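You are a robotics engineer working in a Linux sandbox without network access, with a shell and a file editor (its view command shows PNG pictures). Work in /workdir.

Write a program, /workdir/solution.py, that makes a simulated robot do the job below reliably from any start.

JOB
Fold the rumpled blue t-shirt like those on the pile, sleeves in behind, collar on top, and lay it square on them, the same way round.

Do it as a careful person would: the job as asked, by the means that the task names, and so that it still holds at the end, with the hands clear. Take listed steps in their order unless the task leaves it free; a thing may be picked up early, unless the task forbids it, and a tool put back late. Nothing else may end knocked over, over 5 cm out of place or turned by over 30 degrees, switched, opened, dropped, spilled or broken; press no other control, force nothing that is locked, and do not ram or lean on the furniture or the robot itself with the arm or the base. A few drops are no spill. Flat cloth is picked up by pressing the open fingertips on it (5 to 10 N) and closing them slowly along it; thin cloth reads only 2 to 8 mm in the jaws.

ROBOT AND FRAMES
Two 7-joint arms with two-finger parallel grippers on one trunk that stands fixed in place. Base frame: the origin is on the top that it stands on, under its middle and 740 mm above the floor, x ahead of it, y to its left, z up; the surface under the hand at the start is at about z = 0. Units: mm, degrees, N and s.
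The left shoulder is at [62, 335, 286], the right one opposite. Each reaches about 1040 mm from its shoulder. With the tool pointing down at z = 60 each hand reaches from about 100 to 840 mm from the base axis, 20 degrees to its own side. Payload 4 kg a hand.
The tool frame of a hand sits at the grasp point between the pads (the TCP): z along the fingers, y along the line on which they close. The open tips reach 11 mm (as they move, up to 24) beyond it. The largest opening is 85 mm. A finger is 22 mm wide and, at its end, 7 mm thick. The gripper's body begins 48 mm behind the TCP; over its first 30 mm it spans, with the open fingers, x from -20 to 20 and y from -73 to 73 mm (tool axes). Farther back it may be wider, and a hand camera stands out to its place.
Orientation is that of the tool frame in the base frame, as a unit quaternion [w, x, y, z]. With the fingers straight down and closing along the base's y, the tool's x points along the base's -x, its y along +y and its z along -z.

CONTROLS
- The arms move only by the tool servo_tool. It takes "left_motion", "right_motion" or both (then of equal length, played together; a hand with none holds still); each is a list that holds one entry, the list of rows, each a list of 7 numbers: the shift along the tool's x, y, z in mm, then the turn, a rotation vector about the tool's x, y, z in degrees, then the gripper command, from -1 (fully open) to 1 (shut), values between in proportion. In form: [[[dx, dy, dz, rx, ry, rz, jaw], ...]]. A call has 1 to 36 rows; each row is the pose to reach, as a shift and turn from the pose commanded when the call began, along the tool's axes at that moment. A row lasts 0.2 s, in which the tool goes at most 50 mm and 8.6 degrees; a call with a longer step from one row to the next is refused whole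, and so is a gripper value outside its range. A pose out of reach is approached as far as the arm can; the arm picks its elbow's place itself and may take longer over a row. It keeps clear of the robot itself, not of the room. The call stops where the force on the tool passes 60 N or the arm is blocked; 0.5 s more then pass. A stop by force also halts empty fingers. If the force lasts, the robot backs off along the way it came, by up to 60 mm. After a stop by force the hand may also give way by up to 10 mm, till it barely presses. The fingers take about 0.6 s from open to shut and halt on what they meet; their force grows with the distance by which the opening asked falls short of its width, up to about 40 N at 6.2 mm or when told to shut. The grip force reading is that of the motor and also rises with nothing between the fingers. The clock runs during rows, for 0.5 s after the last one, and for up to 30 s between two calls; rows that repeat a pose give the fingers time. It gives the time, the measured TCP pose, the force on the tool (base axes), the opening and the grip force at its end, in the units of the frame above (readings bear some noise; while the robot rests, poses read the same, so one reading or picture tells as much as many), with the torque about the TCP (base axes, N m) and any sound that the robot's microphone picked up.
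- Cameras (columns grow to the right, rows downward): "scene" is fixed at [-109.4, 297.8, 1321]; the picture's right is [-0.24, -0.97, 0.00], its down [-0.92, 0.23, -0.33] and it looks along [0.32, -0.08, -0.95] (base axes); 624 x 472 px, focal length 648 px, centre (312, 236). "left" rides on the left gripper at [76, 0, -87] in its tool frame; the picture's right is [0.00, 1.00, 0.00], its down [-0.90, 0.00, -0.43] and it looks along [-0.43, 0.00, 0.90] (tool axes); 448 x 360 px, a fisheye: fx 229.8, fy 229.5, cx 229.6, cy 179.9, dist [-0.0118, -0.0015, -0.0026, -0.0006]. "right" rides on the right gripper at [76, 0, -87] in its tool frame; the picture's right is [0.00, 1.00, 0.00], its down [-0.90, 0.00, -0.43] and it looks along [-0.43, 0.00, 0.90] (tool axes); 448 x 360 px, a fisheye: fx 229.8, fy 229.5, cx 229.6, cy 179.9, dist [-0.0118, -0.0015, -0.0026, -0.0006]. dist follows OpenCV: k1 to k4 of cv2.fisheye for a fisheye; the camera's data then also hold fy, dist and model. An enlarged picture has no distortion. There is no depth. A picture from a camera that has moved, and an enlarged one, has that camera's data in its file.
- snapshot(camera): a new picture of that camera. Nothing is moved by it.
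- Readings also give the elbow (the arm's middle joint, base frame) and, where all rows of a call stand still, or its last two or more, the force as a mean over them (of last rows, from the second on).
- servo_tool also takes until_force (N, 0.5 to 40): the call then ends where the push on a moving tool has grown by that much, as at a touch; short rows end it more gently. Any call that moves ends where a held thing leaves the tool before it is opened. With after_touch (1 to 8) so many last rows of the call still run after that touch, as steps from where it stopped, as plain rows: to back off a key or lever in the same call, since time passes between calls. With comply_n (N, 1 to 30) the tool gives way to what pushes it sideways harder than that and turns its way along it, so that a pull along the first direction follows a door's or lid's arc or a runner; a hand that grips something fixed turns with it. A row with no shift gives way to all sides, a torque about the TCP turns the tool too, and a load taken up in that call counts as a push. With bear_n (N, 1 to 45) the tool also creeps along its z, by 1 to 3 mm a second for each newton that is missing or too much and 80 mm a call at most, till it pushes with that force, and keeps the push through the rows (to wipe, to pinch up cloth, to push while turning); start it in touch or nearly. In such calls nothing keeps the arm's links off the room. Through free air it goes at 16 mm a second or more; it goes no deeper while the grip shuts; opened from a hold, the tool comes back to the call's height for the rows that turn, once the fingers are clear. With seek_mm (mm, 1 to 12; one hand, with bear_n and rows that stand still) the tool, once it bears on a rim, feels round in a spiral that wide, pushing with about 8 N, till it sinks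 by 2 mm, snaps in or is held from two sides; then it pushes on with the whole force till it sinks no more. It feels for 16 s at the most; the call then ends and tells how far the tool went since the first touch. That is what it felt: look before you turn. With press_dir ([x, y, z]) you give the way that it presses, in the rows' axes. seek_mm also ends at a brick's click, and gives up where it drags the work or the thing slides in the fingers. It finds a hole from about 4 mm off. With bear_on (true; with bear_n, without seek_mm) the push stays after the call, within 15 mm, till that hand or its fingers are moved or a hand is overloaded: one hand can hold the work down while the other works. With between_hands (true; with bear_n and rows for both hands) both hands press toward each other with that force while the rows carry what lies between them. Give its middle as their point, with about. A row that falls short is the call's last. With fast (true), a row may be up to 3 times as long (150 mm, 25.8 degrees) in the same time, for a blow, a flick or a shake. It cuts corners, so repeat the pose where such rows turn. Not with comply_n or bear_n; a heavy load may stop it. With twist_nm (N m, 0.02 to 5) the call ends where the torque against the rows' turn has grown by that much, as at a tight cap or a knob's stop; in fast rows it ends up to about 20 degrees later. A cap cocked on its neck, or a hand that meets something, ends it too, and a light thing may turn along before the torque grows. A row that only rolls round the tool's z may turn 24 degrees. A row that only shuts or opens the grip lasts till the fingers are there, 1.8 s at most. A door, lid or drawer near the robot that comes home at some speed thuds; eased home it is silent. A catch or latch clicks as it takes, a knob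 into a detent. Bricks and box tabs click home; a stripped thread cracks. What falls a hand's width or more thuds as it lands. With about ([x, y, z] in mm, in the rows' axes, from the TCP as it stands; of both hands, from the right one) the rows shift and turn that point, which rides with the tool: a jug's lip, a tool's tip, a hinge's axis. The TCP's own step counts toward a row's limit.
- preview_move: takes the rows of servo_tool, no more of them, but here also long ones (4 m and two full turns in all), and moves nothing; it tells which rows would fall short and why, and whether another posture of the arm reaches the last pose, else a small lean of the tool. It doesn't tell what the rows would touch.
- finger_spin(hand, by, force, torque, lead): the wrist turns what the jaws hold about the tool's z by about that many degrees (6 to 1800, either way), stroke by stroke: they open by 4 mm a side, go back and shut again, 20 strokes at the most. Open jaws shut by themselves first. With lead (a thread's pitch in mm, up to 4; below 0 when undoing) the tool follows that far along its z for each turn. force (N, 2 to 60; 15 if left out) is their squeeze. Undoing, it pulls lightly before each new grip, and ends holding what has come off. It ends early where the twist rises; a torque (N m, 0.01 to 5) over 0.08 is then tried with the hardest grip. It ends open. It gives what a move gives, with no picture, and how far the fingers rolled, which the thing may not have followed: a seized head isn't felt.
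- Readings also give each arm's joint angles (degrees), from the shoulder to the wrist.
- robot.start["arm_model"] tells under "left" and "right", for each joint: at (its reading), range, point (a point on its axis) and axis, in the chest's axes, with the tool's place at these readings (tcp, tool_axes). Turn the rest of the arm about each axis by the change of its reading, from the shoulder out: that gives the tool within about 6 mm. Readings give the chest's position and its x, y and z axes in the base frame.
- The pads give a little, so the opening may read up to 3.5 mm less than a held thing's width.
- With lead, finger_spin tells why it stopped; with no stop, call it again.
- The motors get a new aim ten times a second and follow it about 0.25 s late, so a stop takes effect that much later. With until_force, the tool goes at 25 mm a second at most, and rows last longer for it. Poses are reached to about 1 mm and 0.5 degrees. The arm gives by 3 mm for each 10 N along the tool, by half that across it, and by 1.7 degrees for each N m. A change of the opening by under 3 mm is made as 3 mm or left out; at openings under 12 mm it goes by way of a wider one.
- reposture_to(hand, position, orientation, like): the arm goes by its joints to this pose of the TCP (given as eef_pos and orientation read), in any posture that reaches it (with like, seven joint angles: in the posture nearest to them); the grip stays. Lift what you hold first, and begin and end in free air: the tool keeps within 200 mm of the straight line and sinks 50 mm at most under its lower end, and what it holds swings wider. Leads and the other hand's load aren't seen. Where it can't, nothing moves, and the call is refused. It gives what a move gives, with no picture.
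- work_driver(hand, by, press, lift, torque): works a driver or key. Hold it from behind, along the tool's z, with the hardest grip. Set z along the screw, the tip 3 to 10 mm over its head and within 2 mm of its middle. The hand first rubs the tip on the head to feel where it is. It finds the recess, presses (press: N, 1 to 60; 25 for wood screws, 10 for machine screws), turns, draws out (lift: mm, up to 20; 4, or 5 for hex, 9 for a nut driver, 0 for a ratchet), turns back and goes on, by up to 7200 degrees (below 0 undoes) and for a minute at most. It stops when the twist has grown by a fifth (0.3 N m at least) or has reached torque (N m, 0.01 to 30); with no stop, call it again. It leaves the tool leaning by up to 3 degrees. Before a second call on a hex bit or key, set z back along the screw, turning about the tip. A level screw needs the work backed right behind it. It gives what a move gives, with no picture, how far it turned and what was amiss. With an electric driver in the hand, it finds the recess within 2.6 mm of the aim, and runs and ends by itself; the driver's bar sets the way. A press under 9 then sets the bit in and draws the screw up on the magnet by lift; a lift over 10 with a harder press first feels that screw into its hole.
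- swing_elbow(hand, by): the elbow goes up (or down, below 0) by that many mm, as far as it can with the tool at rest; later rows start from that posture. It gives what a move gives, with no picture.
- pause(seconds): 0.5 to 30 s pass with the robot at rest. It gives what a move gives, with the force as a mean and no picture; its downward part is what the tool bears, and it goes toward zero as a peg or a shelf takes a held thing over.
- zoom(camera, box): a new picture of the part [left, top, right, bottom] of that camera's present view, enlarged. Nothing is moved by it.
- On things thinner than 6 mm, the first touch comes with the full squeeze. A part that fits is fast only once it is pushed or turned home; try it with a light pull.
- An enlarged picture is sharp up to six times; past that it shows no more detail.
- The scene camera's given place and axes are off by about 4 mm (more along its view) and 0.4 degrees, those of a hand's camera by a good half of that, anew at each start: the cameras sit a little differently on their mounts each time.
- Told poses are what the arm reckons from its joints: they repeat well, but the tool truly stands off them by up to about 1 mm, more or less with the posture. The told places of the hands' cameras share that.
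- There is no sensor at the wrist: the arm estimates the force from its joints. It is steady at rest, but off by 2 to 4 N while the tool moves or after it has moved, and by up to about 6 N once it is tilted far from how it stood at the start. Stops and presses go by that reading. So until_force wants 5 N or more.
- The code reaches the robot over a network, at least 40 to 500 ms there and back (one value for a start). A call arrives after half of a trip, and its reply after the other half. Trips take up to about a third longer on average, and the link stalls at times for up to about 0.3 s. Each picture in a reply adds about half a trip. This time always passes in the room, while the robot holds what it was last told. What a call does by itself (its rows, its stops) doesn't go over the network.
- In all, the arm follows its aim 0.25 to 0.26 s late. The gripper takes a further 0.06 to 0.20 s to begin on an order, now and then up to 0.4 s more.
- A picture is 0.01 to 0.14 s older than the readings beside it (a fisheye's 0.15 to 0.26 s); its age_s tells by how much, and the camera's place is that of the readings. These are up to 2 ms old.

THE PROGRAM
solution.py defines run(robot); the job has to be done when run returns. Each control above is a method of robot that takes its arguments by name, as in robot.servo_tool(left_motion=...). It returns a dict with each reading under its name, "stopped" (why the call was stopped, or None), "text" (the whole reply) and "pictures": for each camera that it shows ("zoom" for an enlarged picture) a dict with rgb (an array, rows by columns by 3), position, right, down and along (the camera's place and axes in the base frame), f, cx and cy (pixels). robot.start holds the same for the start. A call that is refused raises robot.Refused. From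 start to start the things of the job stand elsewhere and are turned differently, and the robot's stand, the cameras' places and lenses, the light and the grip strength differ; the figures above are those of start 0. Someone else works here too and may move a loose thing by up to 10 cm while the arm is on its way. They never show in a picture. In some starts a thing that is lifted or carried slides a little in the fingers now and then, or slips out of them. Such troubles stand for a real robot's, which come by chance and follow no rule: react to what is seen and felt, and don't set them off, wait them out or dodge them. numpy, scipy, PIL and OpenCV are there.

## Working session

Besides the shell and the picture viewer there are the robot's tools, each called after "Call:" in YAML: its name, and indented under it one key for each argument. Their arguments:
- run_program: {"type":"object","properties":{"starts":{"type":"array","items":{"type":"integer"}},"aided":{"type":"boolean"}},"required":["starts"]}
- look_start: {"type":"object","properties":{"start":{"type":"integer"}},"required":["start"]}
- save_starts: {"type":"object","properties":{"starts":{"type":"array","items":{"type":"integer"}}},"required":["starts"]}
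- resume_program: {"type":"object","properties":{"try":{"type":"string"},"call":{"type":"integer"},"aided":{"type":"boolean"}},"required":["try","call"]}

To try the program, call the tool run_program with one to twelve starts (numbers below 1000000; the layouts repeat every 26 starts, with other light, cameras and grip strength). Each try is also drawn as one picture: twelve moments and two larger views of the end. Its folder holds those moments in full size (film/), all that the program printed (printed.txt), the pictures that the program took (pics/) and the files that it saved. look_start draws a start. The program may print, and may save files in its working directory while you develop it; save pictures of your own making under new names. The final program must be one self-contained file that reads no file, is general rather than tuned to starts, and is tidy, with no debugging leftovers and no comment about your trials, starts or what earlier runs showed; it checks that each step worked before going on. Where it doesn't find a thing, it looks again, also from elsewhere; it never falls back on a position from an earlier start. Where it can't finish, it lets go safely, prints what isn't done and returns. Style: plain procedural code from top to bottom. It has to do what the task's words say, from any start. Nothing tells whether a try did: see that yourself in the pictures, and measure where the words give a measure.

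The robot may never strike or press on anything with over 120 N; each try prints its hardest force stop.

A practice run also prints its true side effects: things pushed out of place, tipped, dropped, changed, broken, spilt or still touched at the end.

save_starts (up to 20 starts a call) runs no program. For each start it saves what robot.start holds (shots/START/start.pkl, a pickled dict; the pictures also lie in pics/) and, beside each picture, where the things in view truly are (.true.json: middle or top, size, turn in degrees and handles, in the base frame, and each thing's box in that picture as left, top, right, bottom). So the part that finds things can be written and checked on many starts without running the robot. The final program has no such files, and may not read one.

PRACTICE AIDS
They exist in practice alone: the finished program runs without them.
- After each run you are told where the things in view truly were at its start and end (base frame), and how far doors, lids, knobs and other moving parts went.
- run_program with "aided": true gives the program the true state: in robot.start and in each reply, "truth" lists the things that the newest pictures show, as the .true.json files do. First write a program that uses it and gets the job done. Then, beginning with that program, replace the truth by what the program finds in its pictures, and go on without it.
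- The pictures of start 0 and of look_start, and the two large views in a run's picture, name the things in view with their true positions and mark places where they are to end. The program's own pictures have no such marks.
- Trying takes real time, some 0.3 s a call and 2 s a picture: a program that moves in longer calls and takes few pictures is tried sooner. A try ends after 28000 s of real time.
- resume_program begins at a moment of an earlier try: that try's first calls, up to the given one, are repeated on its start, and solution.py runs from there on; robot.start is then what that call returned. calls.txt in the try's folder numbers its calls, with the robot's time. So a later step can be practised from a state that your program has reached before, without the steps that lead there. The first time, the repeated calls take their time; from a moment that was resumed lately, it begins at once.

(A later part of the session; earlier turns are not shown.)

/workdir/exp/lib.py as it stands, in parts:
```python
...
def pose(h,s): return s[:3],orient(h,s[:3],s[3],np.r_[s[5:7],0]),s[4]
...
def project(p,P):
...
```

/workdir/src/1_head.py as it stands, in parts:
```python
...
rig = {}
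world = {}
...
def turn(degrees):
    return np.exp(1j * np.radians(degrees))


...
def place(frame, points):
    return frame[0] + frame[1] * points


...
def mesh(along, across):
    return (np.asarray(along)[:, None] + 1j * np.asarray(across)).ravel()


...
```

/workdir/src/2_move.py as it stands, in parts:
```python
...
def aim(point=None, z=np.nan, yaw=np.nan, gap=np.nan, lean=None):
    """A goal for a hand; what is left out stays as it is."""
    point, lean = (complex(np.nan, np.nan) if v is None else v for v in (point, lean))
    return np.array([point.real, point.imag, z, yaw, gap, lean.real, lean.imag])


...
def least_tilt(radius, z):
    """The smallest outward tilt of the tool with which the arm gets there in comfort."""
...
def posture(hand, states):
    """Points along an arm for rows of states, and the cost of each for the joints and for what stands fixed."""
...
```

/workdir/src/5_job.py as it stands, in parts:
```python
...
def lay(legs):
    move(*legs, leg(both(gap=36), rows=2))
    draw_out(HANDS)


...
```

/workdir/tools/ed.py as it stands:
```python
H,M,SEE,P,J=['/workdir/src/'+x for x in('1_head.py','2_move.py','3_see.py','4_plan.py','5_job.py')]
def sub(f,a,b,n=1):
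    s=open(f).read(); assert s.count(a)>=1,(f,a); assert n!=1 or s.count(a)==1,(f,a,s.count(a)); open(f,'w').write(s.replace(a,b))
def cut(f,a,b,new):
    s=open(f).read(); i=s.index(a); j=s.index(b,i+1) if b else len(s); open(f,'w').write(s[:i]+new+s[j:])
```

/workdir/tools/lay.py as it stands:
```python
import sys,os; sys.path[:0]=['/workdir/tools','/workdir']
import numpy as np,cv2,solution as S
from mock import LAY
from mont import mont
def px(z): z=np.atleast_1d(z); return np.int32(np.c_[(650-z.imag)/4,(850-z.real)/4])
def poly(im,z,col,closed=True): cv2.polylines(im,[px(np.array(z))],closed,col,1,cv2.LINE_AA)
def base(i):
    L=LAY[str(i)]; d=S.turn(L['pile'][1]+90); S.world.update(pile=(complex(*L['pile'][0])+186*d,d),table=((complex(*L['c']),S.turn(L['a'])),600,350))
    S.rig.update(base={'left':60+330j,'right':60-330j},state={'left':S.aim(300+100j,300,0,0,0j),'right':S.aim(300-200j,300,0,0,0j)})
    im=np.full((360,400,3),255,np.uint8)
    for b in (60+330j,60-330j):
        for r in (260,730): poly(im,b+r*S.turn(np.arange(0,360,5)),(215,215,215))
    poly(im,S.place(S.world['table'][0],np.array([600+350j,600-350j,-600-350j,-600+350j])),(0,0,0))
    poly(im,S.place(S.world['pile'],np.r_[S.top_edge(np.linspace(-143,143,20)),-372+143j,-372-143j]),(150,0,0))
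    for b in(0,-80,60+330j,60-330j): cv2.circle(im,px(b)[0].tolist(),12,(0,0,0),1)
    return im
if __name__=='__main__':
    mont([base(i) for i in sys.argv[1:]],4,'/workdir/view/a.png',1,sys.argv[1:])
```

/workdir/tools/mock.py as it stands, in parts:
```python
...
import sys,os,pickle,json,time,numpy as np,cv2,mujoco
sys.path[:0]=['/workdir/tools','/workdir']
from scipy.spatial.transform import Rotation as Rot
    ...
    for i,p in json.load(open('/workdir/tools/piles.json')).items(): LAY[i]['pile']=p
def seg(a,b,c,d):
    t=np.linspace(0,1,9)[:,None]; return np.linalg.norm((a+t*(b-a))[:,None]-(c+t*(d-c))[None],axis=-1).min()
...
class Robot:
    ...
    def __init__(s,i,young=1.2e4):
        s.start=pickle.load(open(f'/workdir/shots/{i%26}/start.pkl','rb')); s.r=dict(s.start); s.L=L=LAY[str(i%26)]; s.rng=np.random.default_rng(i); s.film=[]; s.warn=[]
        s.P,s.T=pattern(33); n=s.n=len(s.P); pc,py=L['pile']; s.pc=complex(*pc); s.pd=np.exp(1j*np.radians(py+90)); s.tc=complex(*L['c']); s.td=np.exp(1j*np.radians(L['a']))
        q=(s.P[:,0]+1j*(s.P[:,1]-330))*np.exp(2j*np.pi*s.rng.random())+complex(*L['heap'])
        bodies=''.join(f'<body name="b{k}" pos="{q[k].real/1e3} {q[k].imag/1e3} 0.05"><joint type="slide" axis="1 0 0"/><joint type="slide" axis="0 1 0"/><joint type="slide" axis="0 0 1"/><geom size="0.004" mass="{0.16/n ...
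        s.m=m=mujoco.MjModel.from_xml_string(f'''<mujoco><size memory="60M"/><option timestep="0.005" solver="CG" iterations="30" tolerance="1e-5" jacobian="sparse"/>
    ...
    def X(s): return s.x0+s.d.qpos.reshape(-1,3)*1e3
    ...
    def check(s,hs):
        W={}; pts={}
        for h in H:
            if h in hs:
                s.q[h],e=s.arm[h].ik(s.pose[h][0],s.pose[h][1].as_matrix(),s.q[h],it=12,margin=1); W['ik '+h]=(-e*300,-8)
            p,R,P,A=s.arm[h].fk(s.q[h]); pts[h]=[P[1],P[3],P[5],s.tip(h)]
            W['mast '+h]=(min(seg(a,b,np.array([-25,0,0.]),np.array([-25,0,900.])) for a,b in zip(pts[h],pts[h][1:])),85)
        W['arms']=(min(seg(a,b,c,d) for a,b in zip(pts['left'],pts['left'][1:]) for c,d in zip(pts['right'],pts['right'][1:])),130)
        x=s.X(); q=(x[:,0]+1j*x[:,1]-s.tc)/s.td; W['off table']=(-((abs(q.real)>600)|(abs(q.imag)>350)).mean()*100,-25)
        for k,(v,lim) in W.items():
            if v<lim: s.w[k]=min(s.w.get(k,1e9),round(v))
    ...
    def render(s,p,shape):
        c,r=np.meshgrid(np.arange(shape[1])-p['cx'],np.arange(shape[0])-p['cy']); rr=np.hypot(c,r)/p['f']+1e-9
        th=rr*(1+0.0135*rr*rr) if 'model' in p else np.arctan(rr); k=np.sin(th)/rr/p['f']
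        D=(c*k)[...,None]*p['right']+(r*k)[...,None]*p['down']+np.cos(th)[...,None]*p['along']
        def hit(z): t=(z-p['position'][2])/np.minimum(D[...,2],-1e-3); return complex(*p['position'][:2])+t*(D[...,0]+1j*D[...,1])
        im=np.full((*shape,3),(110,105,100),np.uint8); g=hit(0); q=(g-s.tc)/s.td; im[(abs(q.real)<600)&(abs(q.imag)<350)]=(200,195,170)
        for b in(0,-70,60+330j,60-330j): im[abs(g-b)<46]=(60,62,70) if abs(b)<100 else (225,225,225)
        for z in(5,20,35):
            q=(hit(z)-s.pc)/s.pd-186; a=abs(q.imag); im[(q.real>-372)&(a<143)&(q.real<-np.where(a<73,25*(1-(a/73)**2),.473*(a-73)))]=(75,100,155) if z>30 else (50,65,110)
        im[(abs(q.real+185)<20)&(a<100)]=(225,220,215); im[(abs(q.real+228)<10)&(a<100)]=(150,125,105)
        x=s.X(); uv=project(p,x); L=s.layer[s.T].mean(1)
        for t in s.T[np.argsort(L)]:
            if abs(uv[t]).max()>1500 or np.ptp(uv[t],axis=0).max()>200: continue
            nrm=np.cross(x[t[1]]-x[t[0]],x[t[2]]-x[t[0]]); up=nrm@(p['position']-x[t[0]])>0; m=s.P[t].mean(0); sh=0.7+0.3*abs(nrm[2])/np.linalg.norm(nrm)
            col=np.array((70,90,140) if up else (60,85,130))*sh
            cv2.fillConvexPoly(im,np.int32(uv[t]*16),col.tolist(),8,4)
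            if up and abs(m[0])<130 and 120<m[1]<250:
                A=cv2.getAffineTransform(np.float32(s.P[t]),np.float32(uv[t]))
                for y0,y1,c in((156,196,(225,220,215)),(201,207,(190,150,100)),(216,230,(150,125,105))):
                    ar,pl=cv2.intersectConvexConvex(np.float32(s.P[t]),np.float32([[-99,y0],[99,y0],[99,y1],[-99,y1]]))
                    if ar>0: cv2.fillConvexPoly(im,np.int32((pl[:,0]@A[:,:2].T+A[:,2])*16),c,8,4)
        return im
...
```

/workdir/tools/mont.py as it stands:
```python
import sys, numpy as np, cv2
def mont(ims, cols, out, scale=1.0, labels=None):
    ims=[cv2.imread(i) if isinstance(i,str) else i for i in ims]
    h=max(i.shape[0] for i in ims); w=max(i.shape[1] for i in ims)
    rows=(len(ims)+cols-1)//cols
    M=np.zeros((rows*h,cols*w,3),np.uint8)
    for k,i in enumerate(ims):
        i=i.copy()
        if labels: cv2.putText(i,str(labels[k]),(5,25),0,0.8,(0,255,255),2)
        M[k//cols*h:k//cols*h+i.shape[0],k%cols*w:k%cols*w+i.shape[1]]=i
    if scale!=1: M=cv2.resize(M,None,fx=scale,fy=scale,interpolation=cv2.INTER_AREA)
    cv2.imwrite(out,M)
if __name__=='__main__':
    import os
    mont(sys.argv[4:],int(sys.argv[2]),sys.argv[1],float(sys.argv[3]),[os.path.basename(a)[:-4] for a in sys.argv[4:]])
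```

View /workdir/view/a.png

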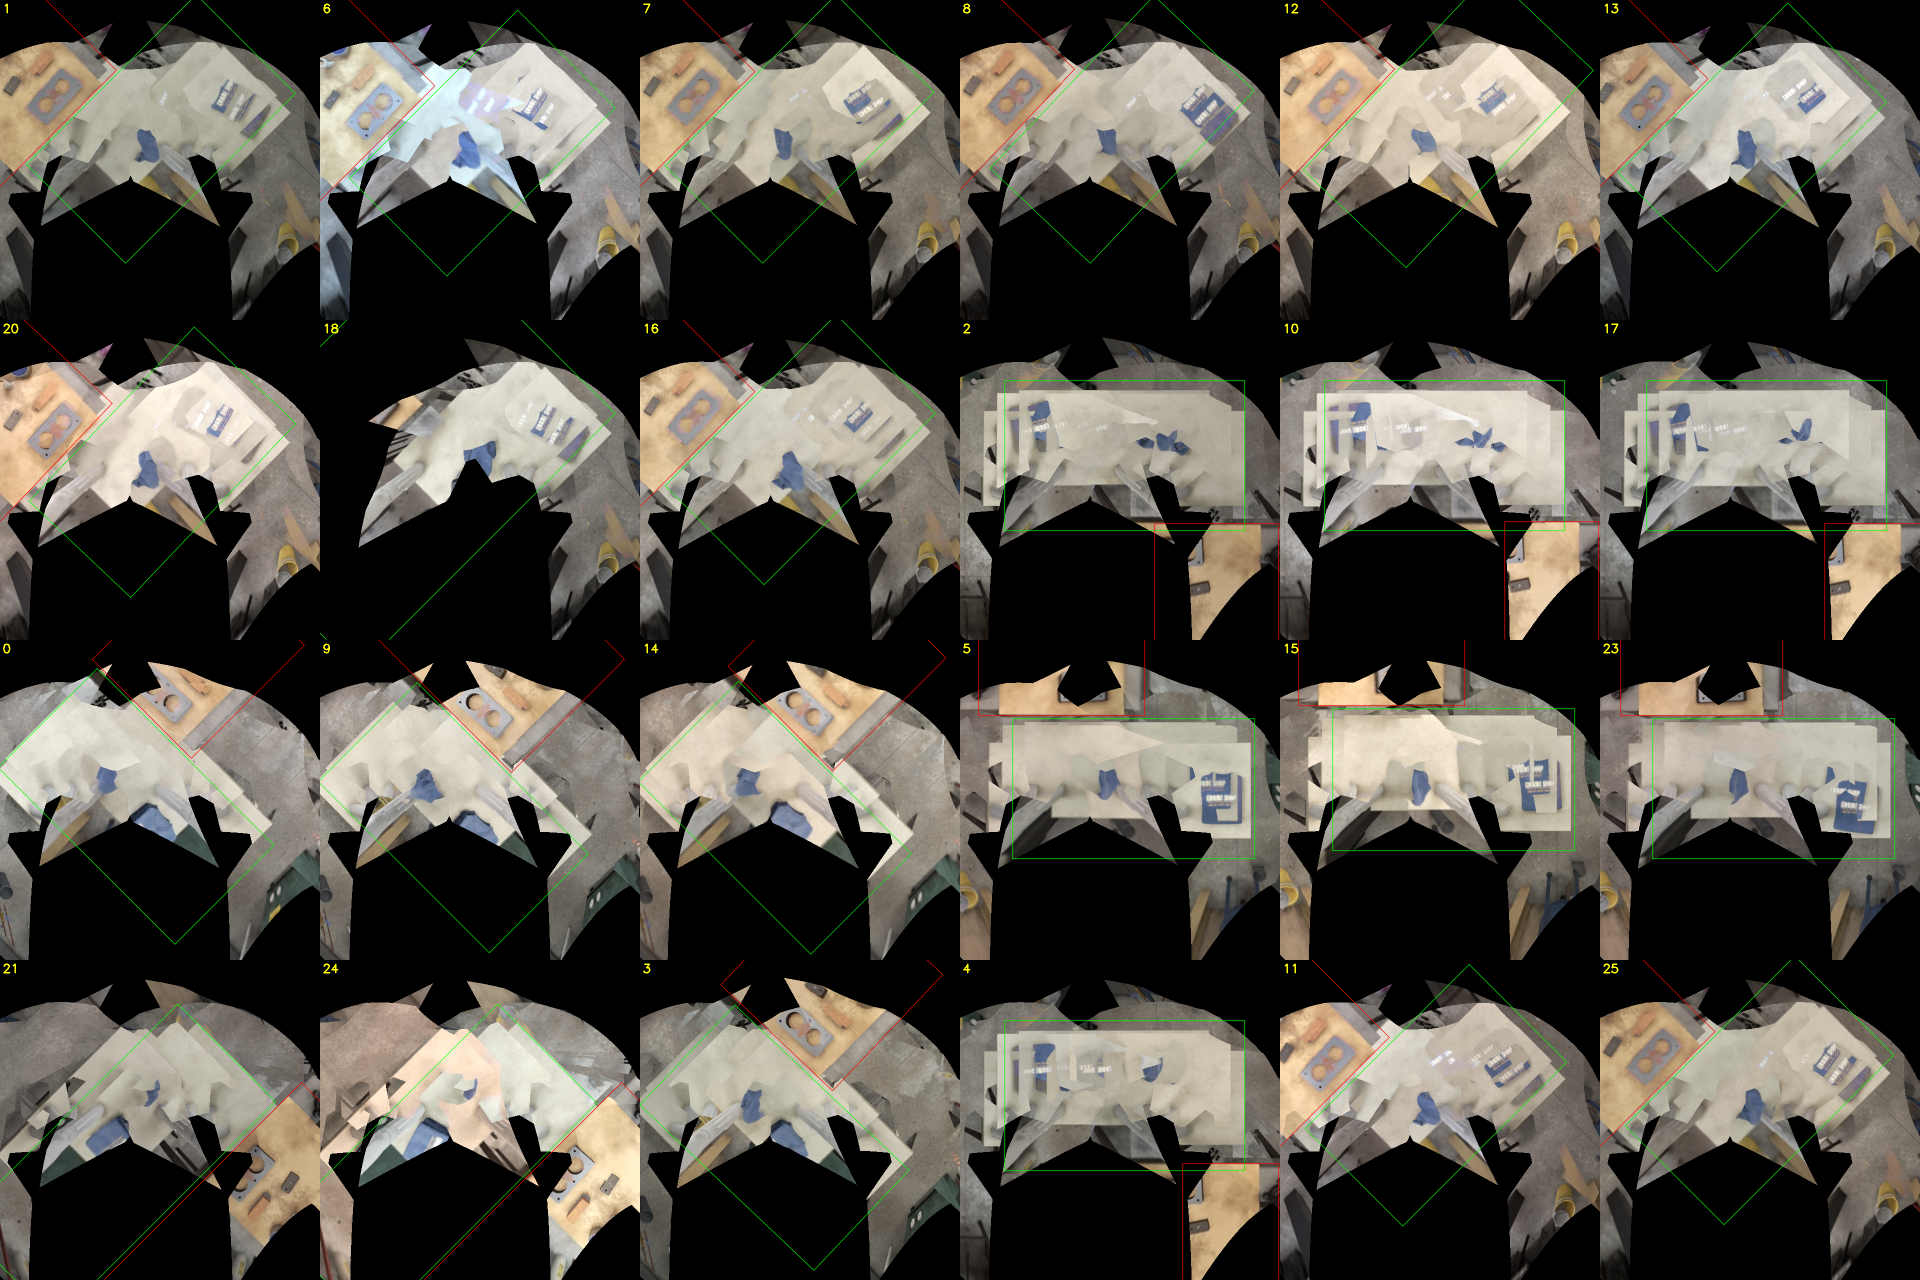

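```bash
cd /workdir; cat > /tmp/p3.py <<'EOF'
import sys; sys.path[:0]=['/workdir/tools']
from ed import *
K='/workdir/tools/mock.py'
sub(K,"def seg(a,b,c,d):","""def bench(i):
    i%=26; L=LAY[str(i)]; n=np.exp(1j*np.radians(180 if i in(2,4,10,17) else -45 if i in(0,3,9,14) else 0 if i in(5,15,23) else -135 if i in(21,24) else 45))
    return (complex(*L['c'])+n*(768+365j),n),400,415
def inb(b,p):
    q=(p-b[0][0])/b[0][1]; return np.minimum(b[1]-abs(q.real),b[2]-abs(q.imag))
def seg(a,b,c,d):""")
sub(K,"s.film=[]; s.warn=[]","s.film=[]; s.warn=[]; s.b=bench(i)")
sub(K,"np.array([-25,0,0.]),np.array([-25,0,900.])) for a,b in zip(pts[h],pts[h][1:])),85)","""np.array([25,0,0.]),np.array([-238,0,1000.])) for a,b in zip(pts[h],pts[h][1:])),72)
            e=s.pose[h][0]+s.pose[h][1].apply([[0,45,0],[0,-45,0],[0,70,-65],[0,-70,-65],[98,25,-87],[98,-25,-87],[-45,0,-130],[45,0,-130]]); W['bench '+h]=(-np.minimum(inb(s.b,e@[1,1j,0]),160-e[:,2]).max(),8)""")
sub(K,"W['arms']=(min(seg(a,b,c,d) for a,b in zip(pts['left'],pts['left'][1:]) for c,d in zip(pts['right'],pts['right'][1:])),130)","W['arms']=(min(seg(a,b,c,d) for a,b in zip(pts['left'],pts['left'][1:]) for c,d in zip(pts['right'],pts['right'][1:])),108)")
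sub(K,"        for k,(v,lim) in W.items():","        W['cloth on bench']=(-inb(s.b,x@[1,1j,0]).max(),-15)\n        for k,(v,lim) in W.items():")
sub(K,"        x=s.X(); uv=project(p,x)","        d=inb(s.b,hit(160)); im[d>0]=(140,140,145); im[(d>0)&(inb((s.b[0],400,315),hit(160))>0)]=(205,170,120)\n        x=s.X(); uv=project(p,x)")
K='/workdir/tools/lay.py'
sub(K,"from mock import LAY","from mock import LAY,bench")
sub(K,"    im=np.full((360,400,3),255,np.uint8)\n","    im=np.full((360,400,3),255,np.uint8); b=S.world['bench']=bench(int(i)); poly(im,S.place(b[0],np.array([400+415j,400-415j,-400-415j,-400+415j])),(0,120,255))\n")
EOF
python3 /tmp/p3.py; OMP_NUM_THREADS=1 python3 tools/plans.py 1 6 20 13 2; cat /tmp/log.txt | grep weighed
```

```text
1 1.2
6 1.7
20 1.0
13 1.6
2 1.5
weighed left {(1, 'left'): 12, (1, 'right'): 1441, (-1, 'left'): 223, (-1, 'right'): 1862} {1: 418, -1: 395} {1: 521, -1: 431}
weighed left {(1, 'left'): 2, (1, 'right'): 1382, (-1, 'left'): 127, (-1, 'right'): 1615} {1: 929, -1: 1173} {1: 1285, -1: 1129}
weighed left {(1, 'left'): 8, (1, 'right'): 1405, (-1, 'left'): 184, (-1, 'right'): 1701} {1: 704, -1: 1052} {1: 1216, -1: 963}
weighed left {(1, 'left'): 7, (1, 'right'): 1204, (-1, 'left'): 208, (-1, 'right'): 1448} {1: 400, -1: 460} {1: 523, -1: 476}
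weighed left {(1, 'left'): 57, (1, 'right'): 123, (-1, 'left'): 83, (-1, 'right'): 143} {1: 170, -1: 263} {1: 188, -1: 131}
```

View /workdir/view/a.png

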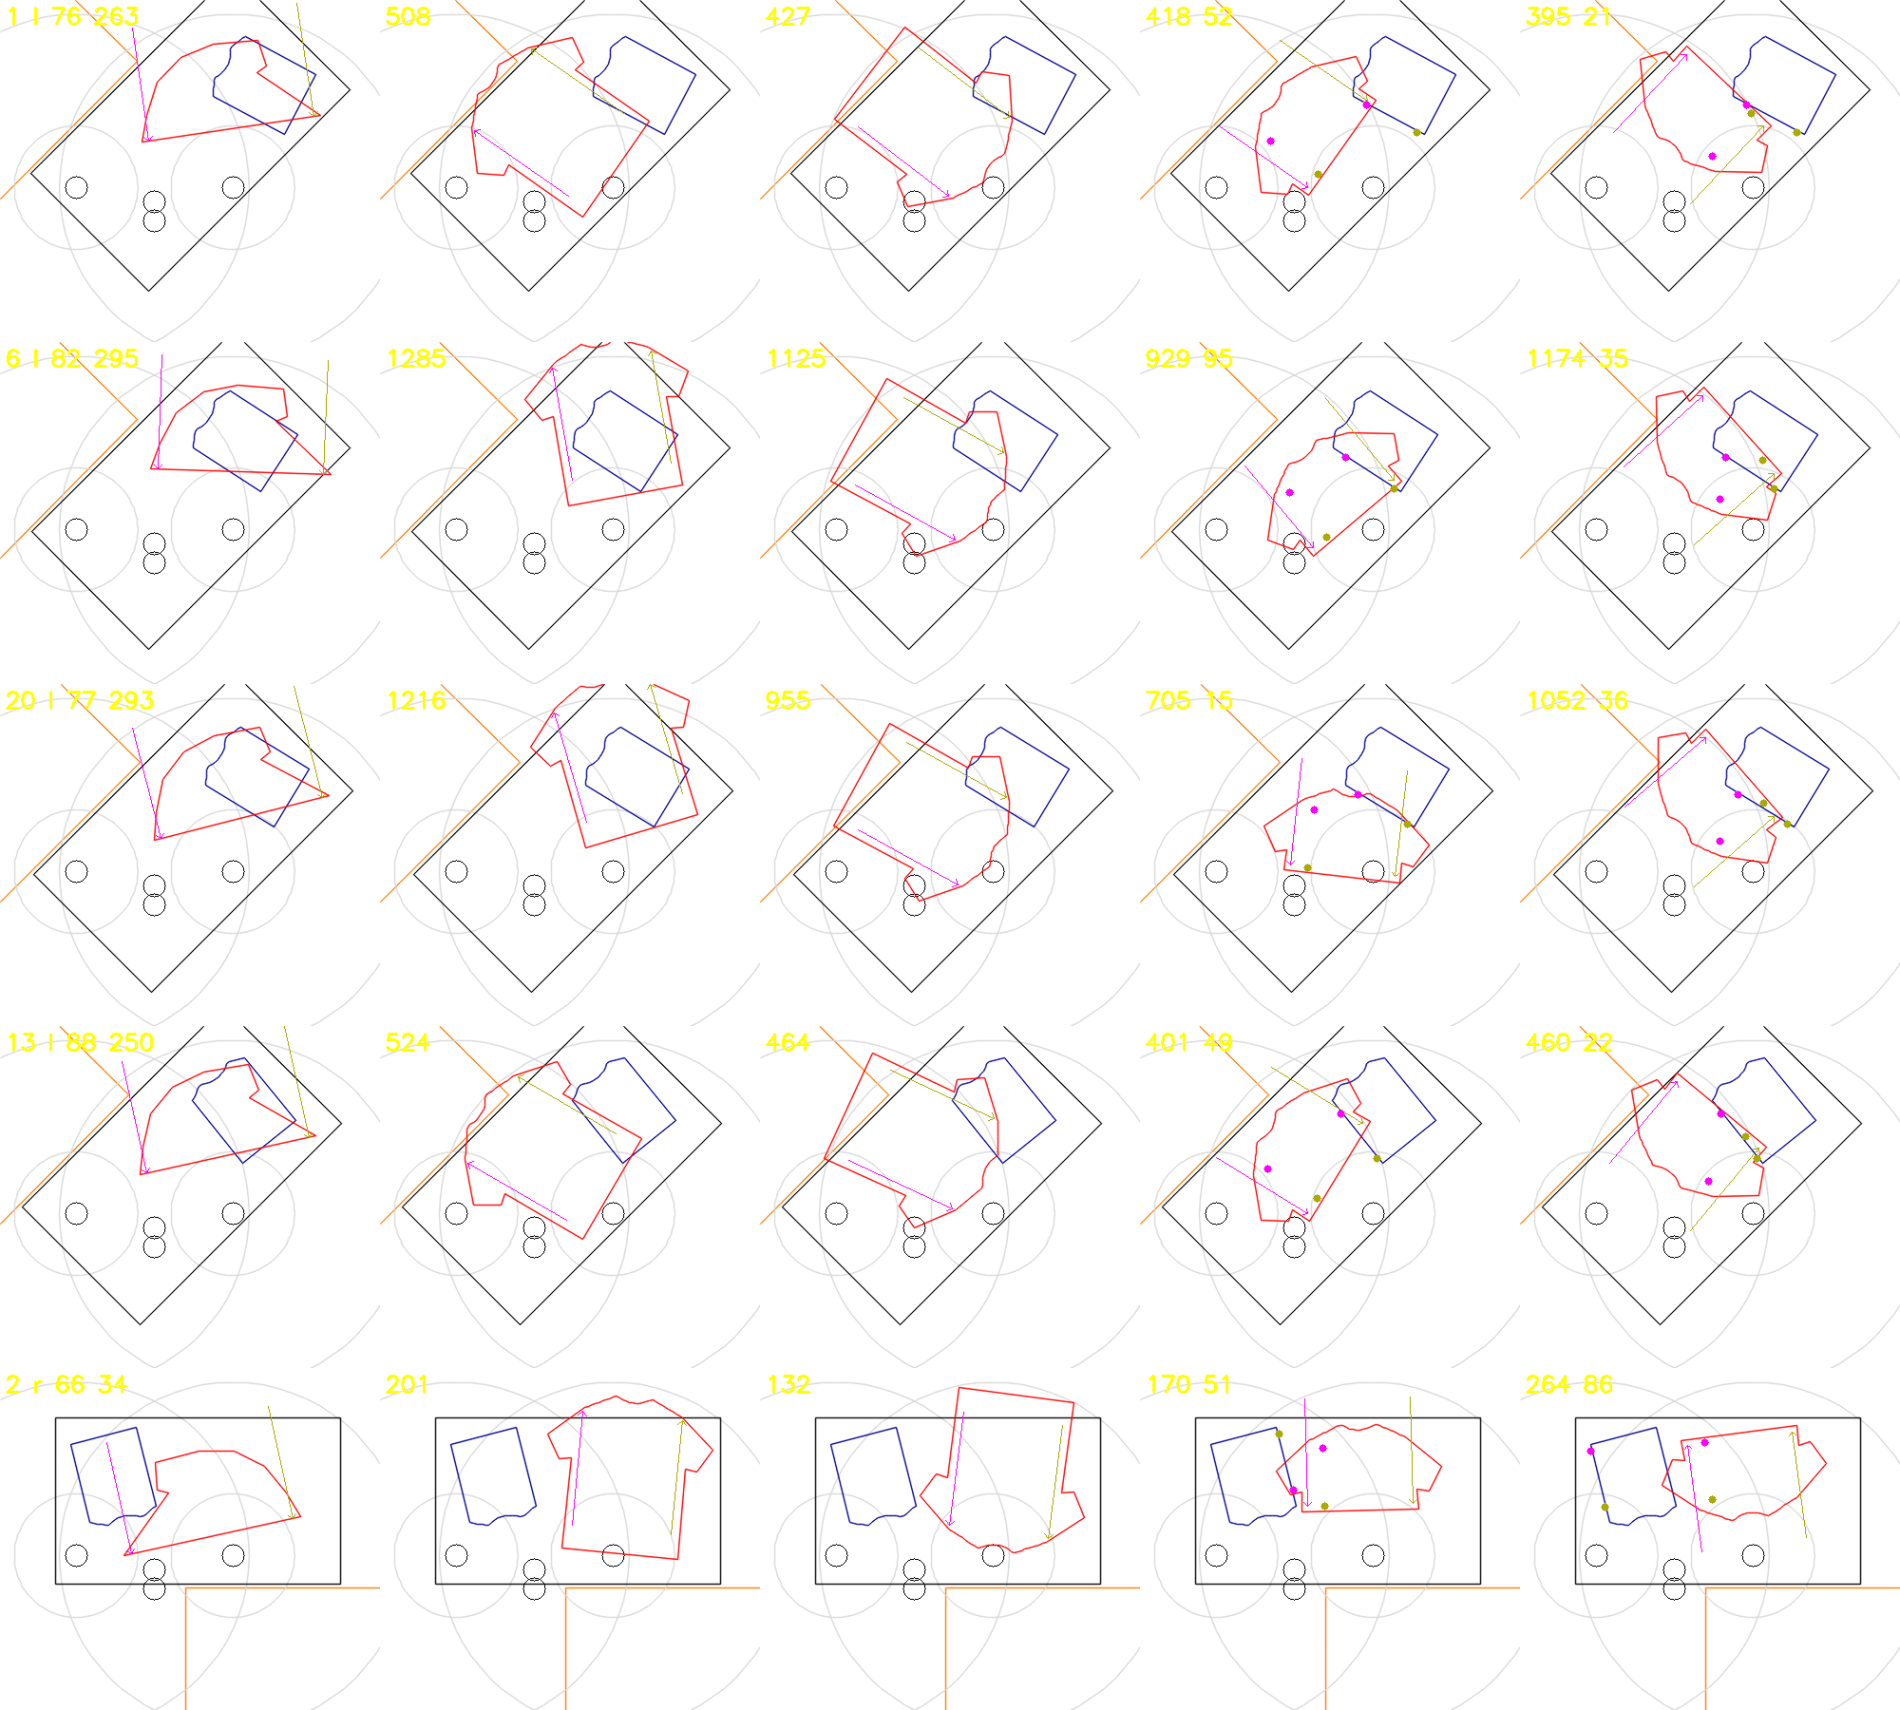

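```bash
cd /workdir; cat > /tmp/r.py <<'EOF'
import sys,os; sys.path[:0]=['/workdir/tools','/workdir']
from lay import *
base(2); b=S.rig['base']['right']
for z in (3,35,100,160,250,350,450,560,690):
    row=[]
    for r in (100,130,160,190,220,250,280,700,750,800,850,900):
        g=S.mesh(np.arange(-60,61,3),np.arange(0,61,6)); st=np.array([S.aim(b+r*S.turn(-20),z,-20,0,l*S.turn(-20)) for l in g]); c=S.posture('right',st)[1]; k=np.argmin(c+0.3*abs(g))
        t=S.least_tilt(np.array([r]),np.array([z]))[0]; row.append(f"{c[k]:3.0f}({t+g[k].real:3.0f},{g[k].imag:2.0f})")
    print(f'{z:3d}',*row)
EOF
python3 /tmp/r.py; for i in 6 20 16 8; do echo == $i; grep -v "^ " runs/011_start$i/log.txt | grep -v "^yoke\|^tail\|^tip\|^trail\|^taut\|^print\|^{" | cut -c1-200; done
```

```text
  3  11(-31, 0)   0(-25, 0)   0(-19, 0)   0(-14, 0)   0( -8, 0)   0( -3, 0)   0(  0, 0)   0(  0, 0)   0(  6, 0)   0( 15, 0)   0( 24, 0)  20( 34, 0)
 35   0(-30, 0)   0(-24, 0)   0(-18, 0)   0(-12, 0)   0( -6, 0)   0( -2, 0)   0(  0, 0)   0(  0, 0)   0(  7, 0)   0( 16, 0)   0( 24, 0)   0( 34, 0)
100   0(-26, 0)   0(-19, 0)   0(-12, 0)   0( -6, 0)   0( -2, 0)   0(  0, 0)   0(  0, 0)   0(  0, 0)   0(  9, 0)   0( 17, 0)   0( 26, 0)   0( 35, 0)
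160   0(-15, 0)   0( -8, 0)   0( -2, 0)   0(  0, 0)   0(  0, 0)   0(  0, 0)   0(  0, 0)   0(  3, 0)   0( 12, 0)   0( 20, 0)   0( 28, 0)   0( 37, 0)
250   0(  0, 0)   0(  0, 0)   0(  0, 0)   0(  0, 0)   0(  0, 0)   0(  0, 0)   0(  0, 0)   0(  8, 0)   0( 16, 0)   0( 24, 0)   0( 32, 0)   0( 41, 0)
350   0(  0, 0)   0(  0, 0)   0(  0, 0)   0(  0, 0)   0(  0, 0)   0(  0, 0)   0(  0, 0)   0( 17, 0)   0( 24, 0)   0( 32, 0)   0( 40, 0)   0( 48, 0)
450   0( 16, 0)   0( 11, 0)   0(  7, 0)   0(  4, 0)   0(  2, 0)   0(  1, 0)   0(  0, 0)   0( 28, 0)   0( 34, 0)   0( 41, 0)   0( 48, 0)   0( 56, 0)
560   0( 37, 0)   0( 33, 0)   0( 30, 0)   0( 26, 0)   0( 24, 0)   0( 22, 0)   0( 20, 0)   0( 41, 0)   0( 47, 0)   0( 53, 0)   0( 60, 0)   0( 68, 0)
690   0( 54, 0)   0( 52, 0)   0( 48, 0)   0( 46, 0)   0( 44, 0)   0( 42, 0)   0( 40, 0)   0( 58, 0)   0( 64, 0)   0( 70, 0)   0( 76, 0)   0( 85, 0)
== 6
table [233,-163]@45.0 (np.float64(345.0), np.float64(595.0))
pile [442,-370]@56.0 miss 4.1 0.30
pile [442,-368]@56.3 miss 3.9 0.30
weighed left {1: np.float64(431.6038151717338), -1: np.float64(732.9318738630354)} {1: np.float64(863.4582761171919), -1: np.float64(630.7425919655481)}
heap right [147,-108]
spread left [268,-292]@-151.5 -1 cost 38
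shoulders cost 0
lay flat [425,44]@67.5 down [[594,-121],[188,58]] [[-92,219],[-92,-219]] to [142,-182]@-146.0 cost 631
run 480
expected flat [142,-182]@-146.0 None ('[2,14]', np.float64(3.8))
waist [231,201] cost 0
length fold [149,-195]@-142.2 400 [[595,-118],[436,87]] [[0,213],[0,-47]] to [284,-116]@-114.0 cost 266
TROUBLE stopped in row 16 (left hand): the force on the tool passed its limit at 60 N (the readings are from after the stop); the commanded pose is now the measured one
expected rumpled [284,-116]@-114.0 None ('[67,35]', np.float64(6.8))
Traceback (most recent call last):
TimeoutError: CAP

== 20
table [238,-164]@46.5 (np.float64(350.0), np.float64(600.0))
pile [466,-415]@57.8 miss 4.6 0.27
pile [468,-416]@58.7 miss 4.6 0.29
weighed left {1: np.float64(244.59970475308052), -1: np.float64(498.129656690336)} {1: np.float64(673.1012173543771), -1: np.float64(377.68880351410246)}
heap right [143,-109]
spread left [280,-290]@-149.0 -1 cost 46
shoulders cost 0
lay flat [420,-5]@77.7 down [[605,-142],[194,-38]] [[-92,219],[-92,-219]] to [196,-254]@-134.5 cost 378
run 480
expected flat [196,-254]@-134.5 None None
corner left [108,72]
spread left [274,-284]@-149.0 -1 cost 44
Traceback (most recent call last):
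TimeoutError: CAP

== 16
table [301,-152]@45.0 (np.float64(350.0), np.float64(605.0))
pile [506,-412]@44.0 miss 3.9 0.30
pile [507,-413]@44.3 miss 4.0 0.29
weighed left {1: np.float64(18.046958676451737), -1: np.float64(174.83741391164)} {1: np.float64(339.05458002552626), -1: np.float64(125.21080534298238)}
heap right [134,-138]
spread left [276,-242]@-147.0 -1 cost 51
shoulders cost 0
lay flat [428,85]@71.3 down [[610,-67],[191,78]] [[-92,220],[-92,-220]] to [178,-186]@-142.0 cost 125
run 480
expected flat [178,-186]@-142.0 None ('[-14,-20]', np.float64(0.2))
waist [241,210] cost 0
length fold [176,-162]@-141.8 349 [[585,-117],[335,201]] [[0,218],[0,-187]] to [294,104]@121.5 cost 166
expected doubled [294,104]@121.5 ('[32,0]', np.float64(0.4)) None
Traceback (most recent call last):
TimeoutError: CAP

== 8
table [301,-162]@46.5 (np.float64(345.0), np.float64(595.0))
pile [470,-512]@45.8 miss 4.7 0.28
weighed left {1: np.float64(66.82312327498849), -1: np.float64(150.0122205918533)} {1: np.float64(304.39588034598654), -1: np.float64(80.73352106007937)}
heap right [225,-98]
spread left [280,-244]@-146.5 -1 cost 33
shoulders cost 0
lay flat [417,100]@77.4 down [[617,-31],[182,69]] [[-92,220],[-92,-220]] to [128,-196]@-152.0 cost 81
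run 480
expected flat [128,-196]@-152.0 None None
corner left [328,-338]
spread left [286,-252]@-145.0 -1 cost 31
shoulders cost 0
lay flat [432,71]@70.2 up [[628,-44],[257,61]] [[-92,-218],[-63,175]] to [516,214]@56.0 cost 184
run 480
TROUBLE stopped in row 28 (left hand): the force on the tool passed its limit at 87 N (the readings are from after the stop); the commanded pose is now the measured one
Traceback (most recent call last):
RuntimeError: stopped in row 28 (left hand): the force on the tool passed its limit at 87 N (the readings are from after the stop); the commanded pose is now the measured one

During handling of the above exception, another exception occurred:

Traceback (most recent call last):
RuntimeError: stopped in row 4 (left hand): the force on the tool passed its limit at 71 N (the readings are from after the stop); the commanded pose is now the measured one
```

```bash
cd /workdir; python3 tools/seq.py 011 1 6 7 8 12 13 16 18 20
```

```text
(no output)
```

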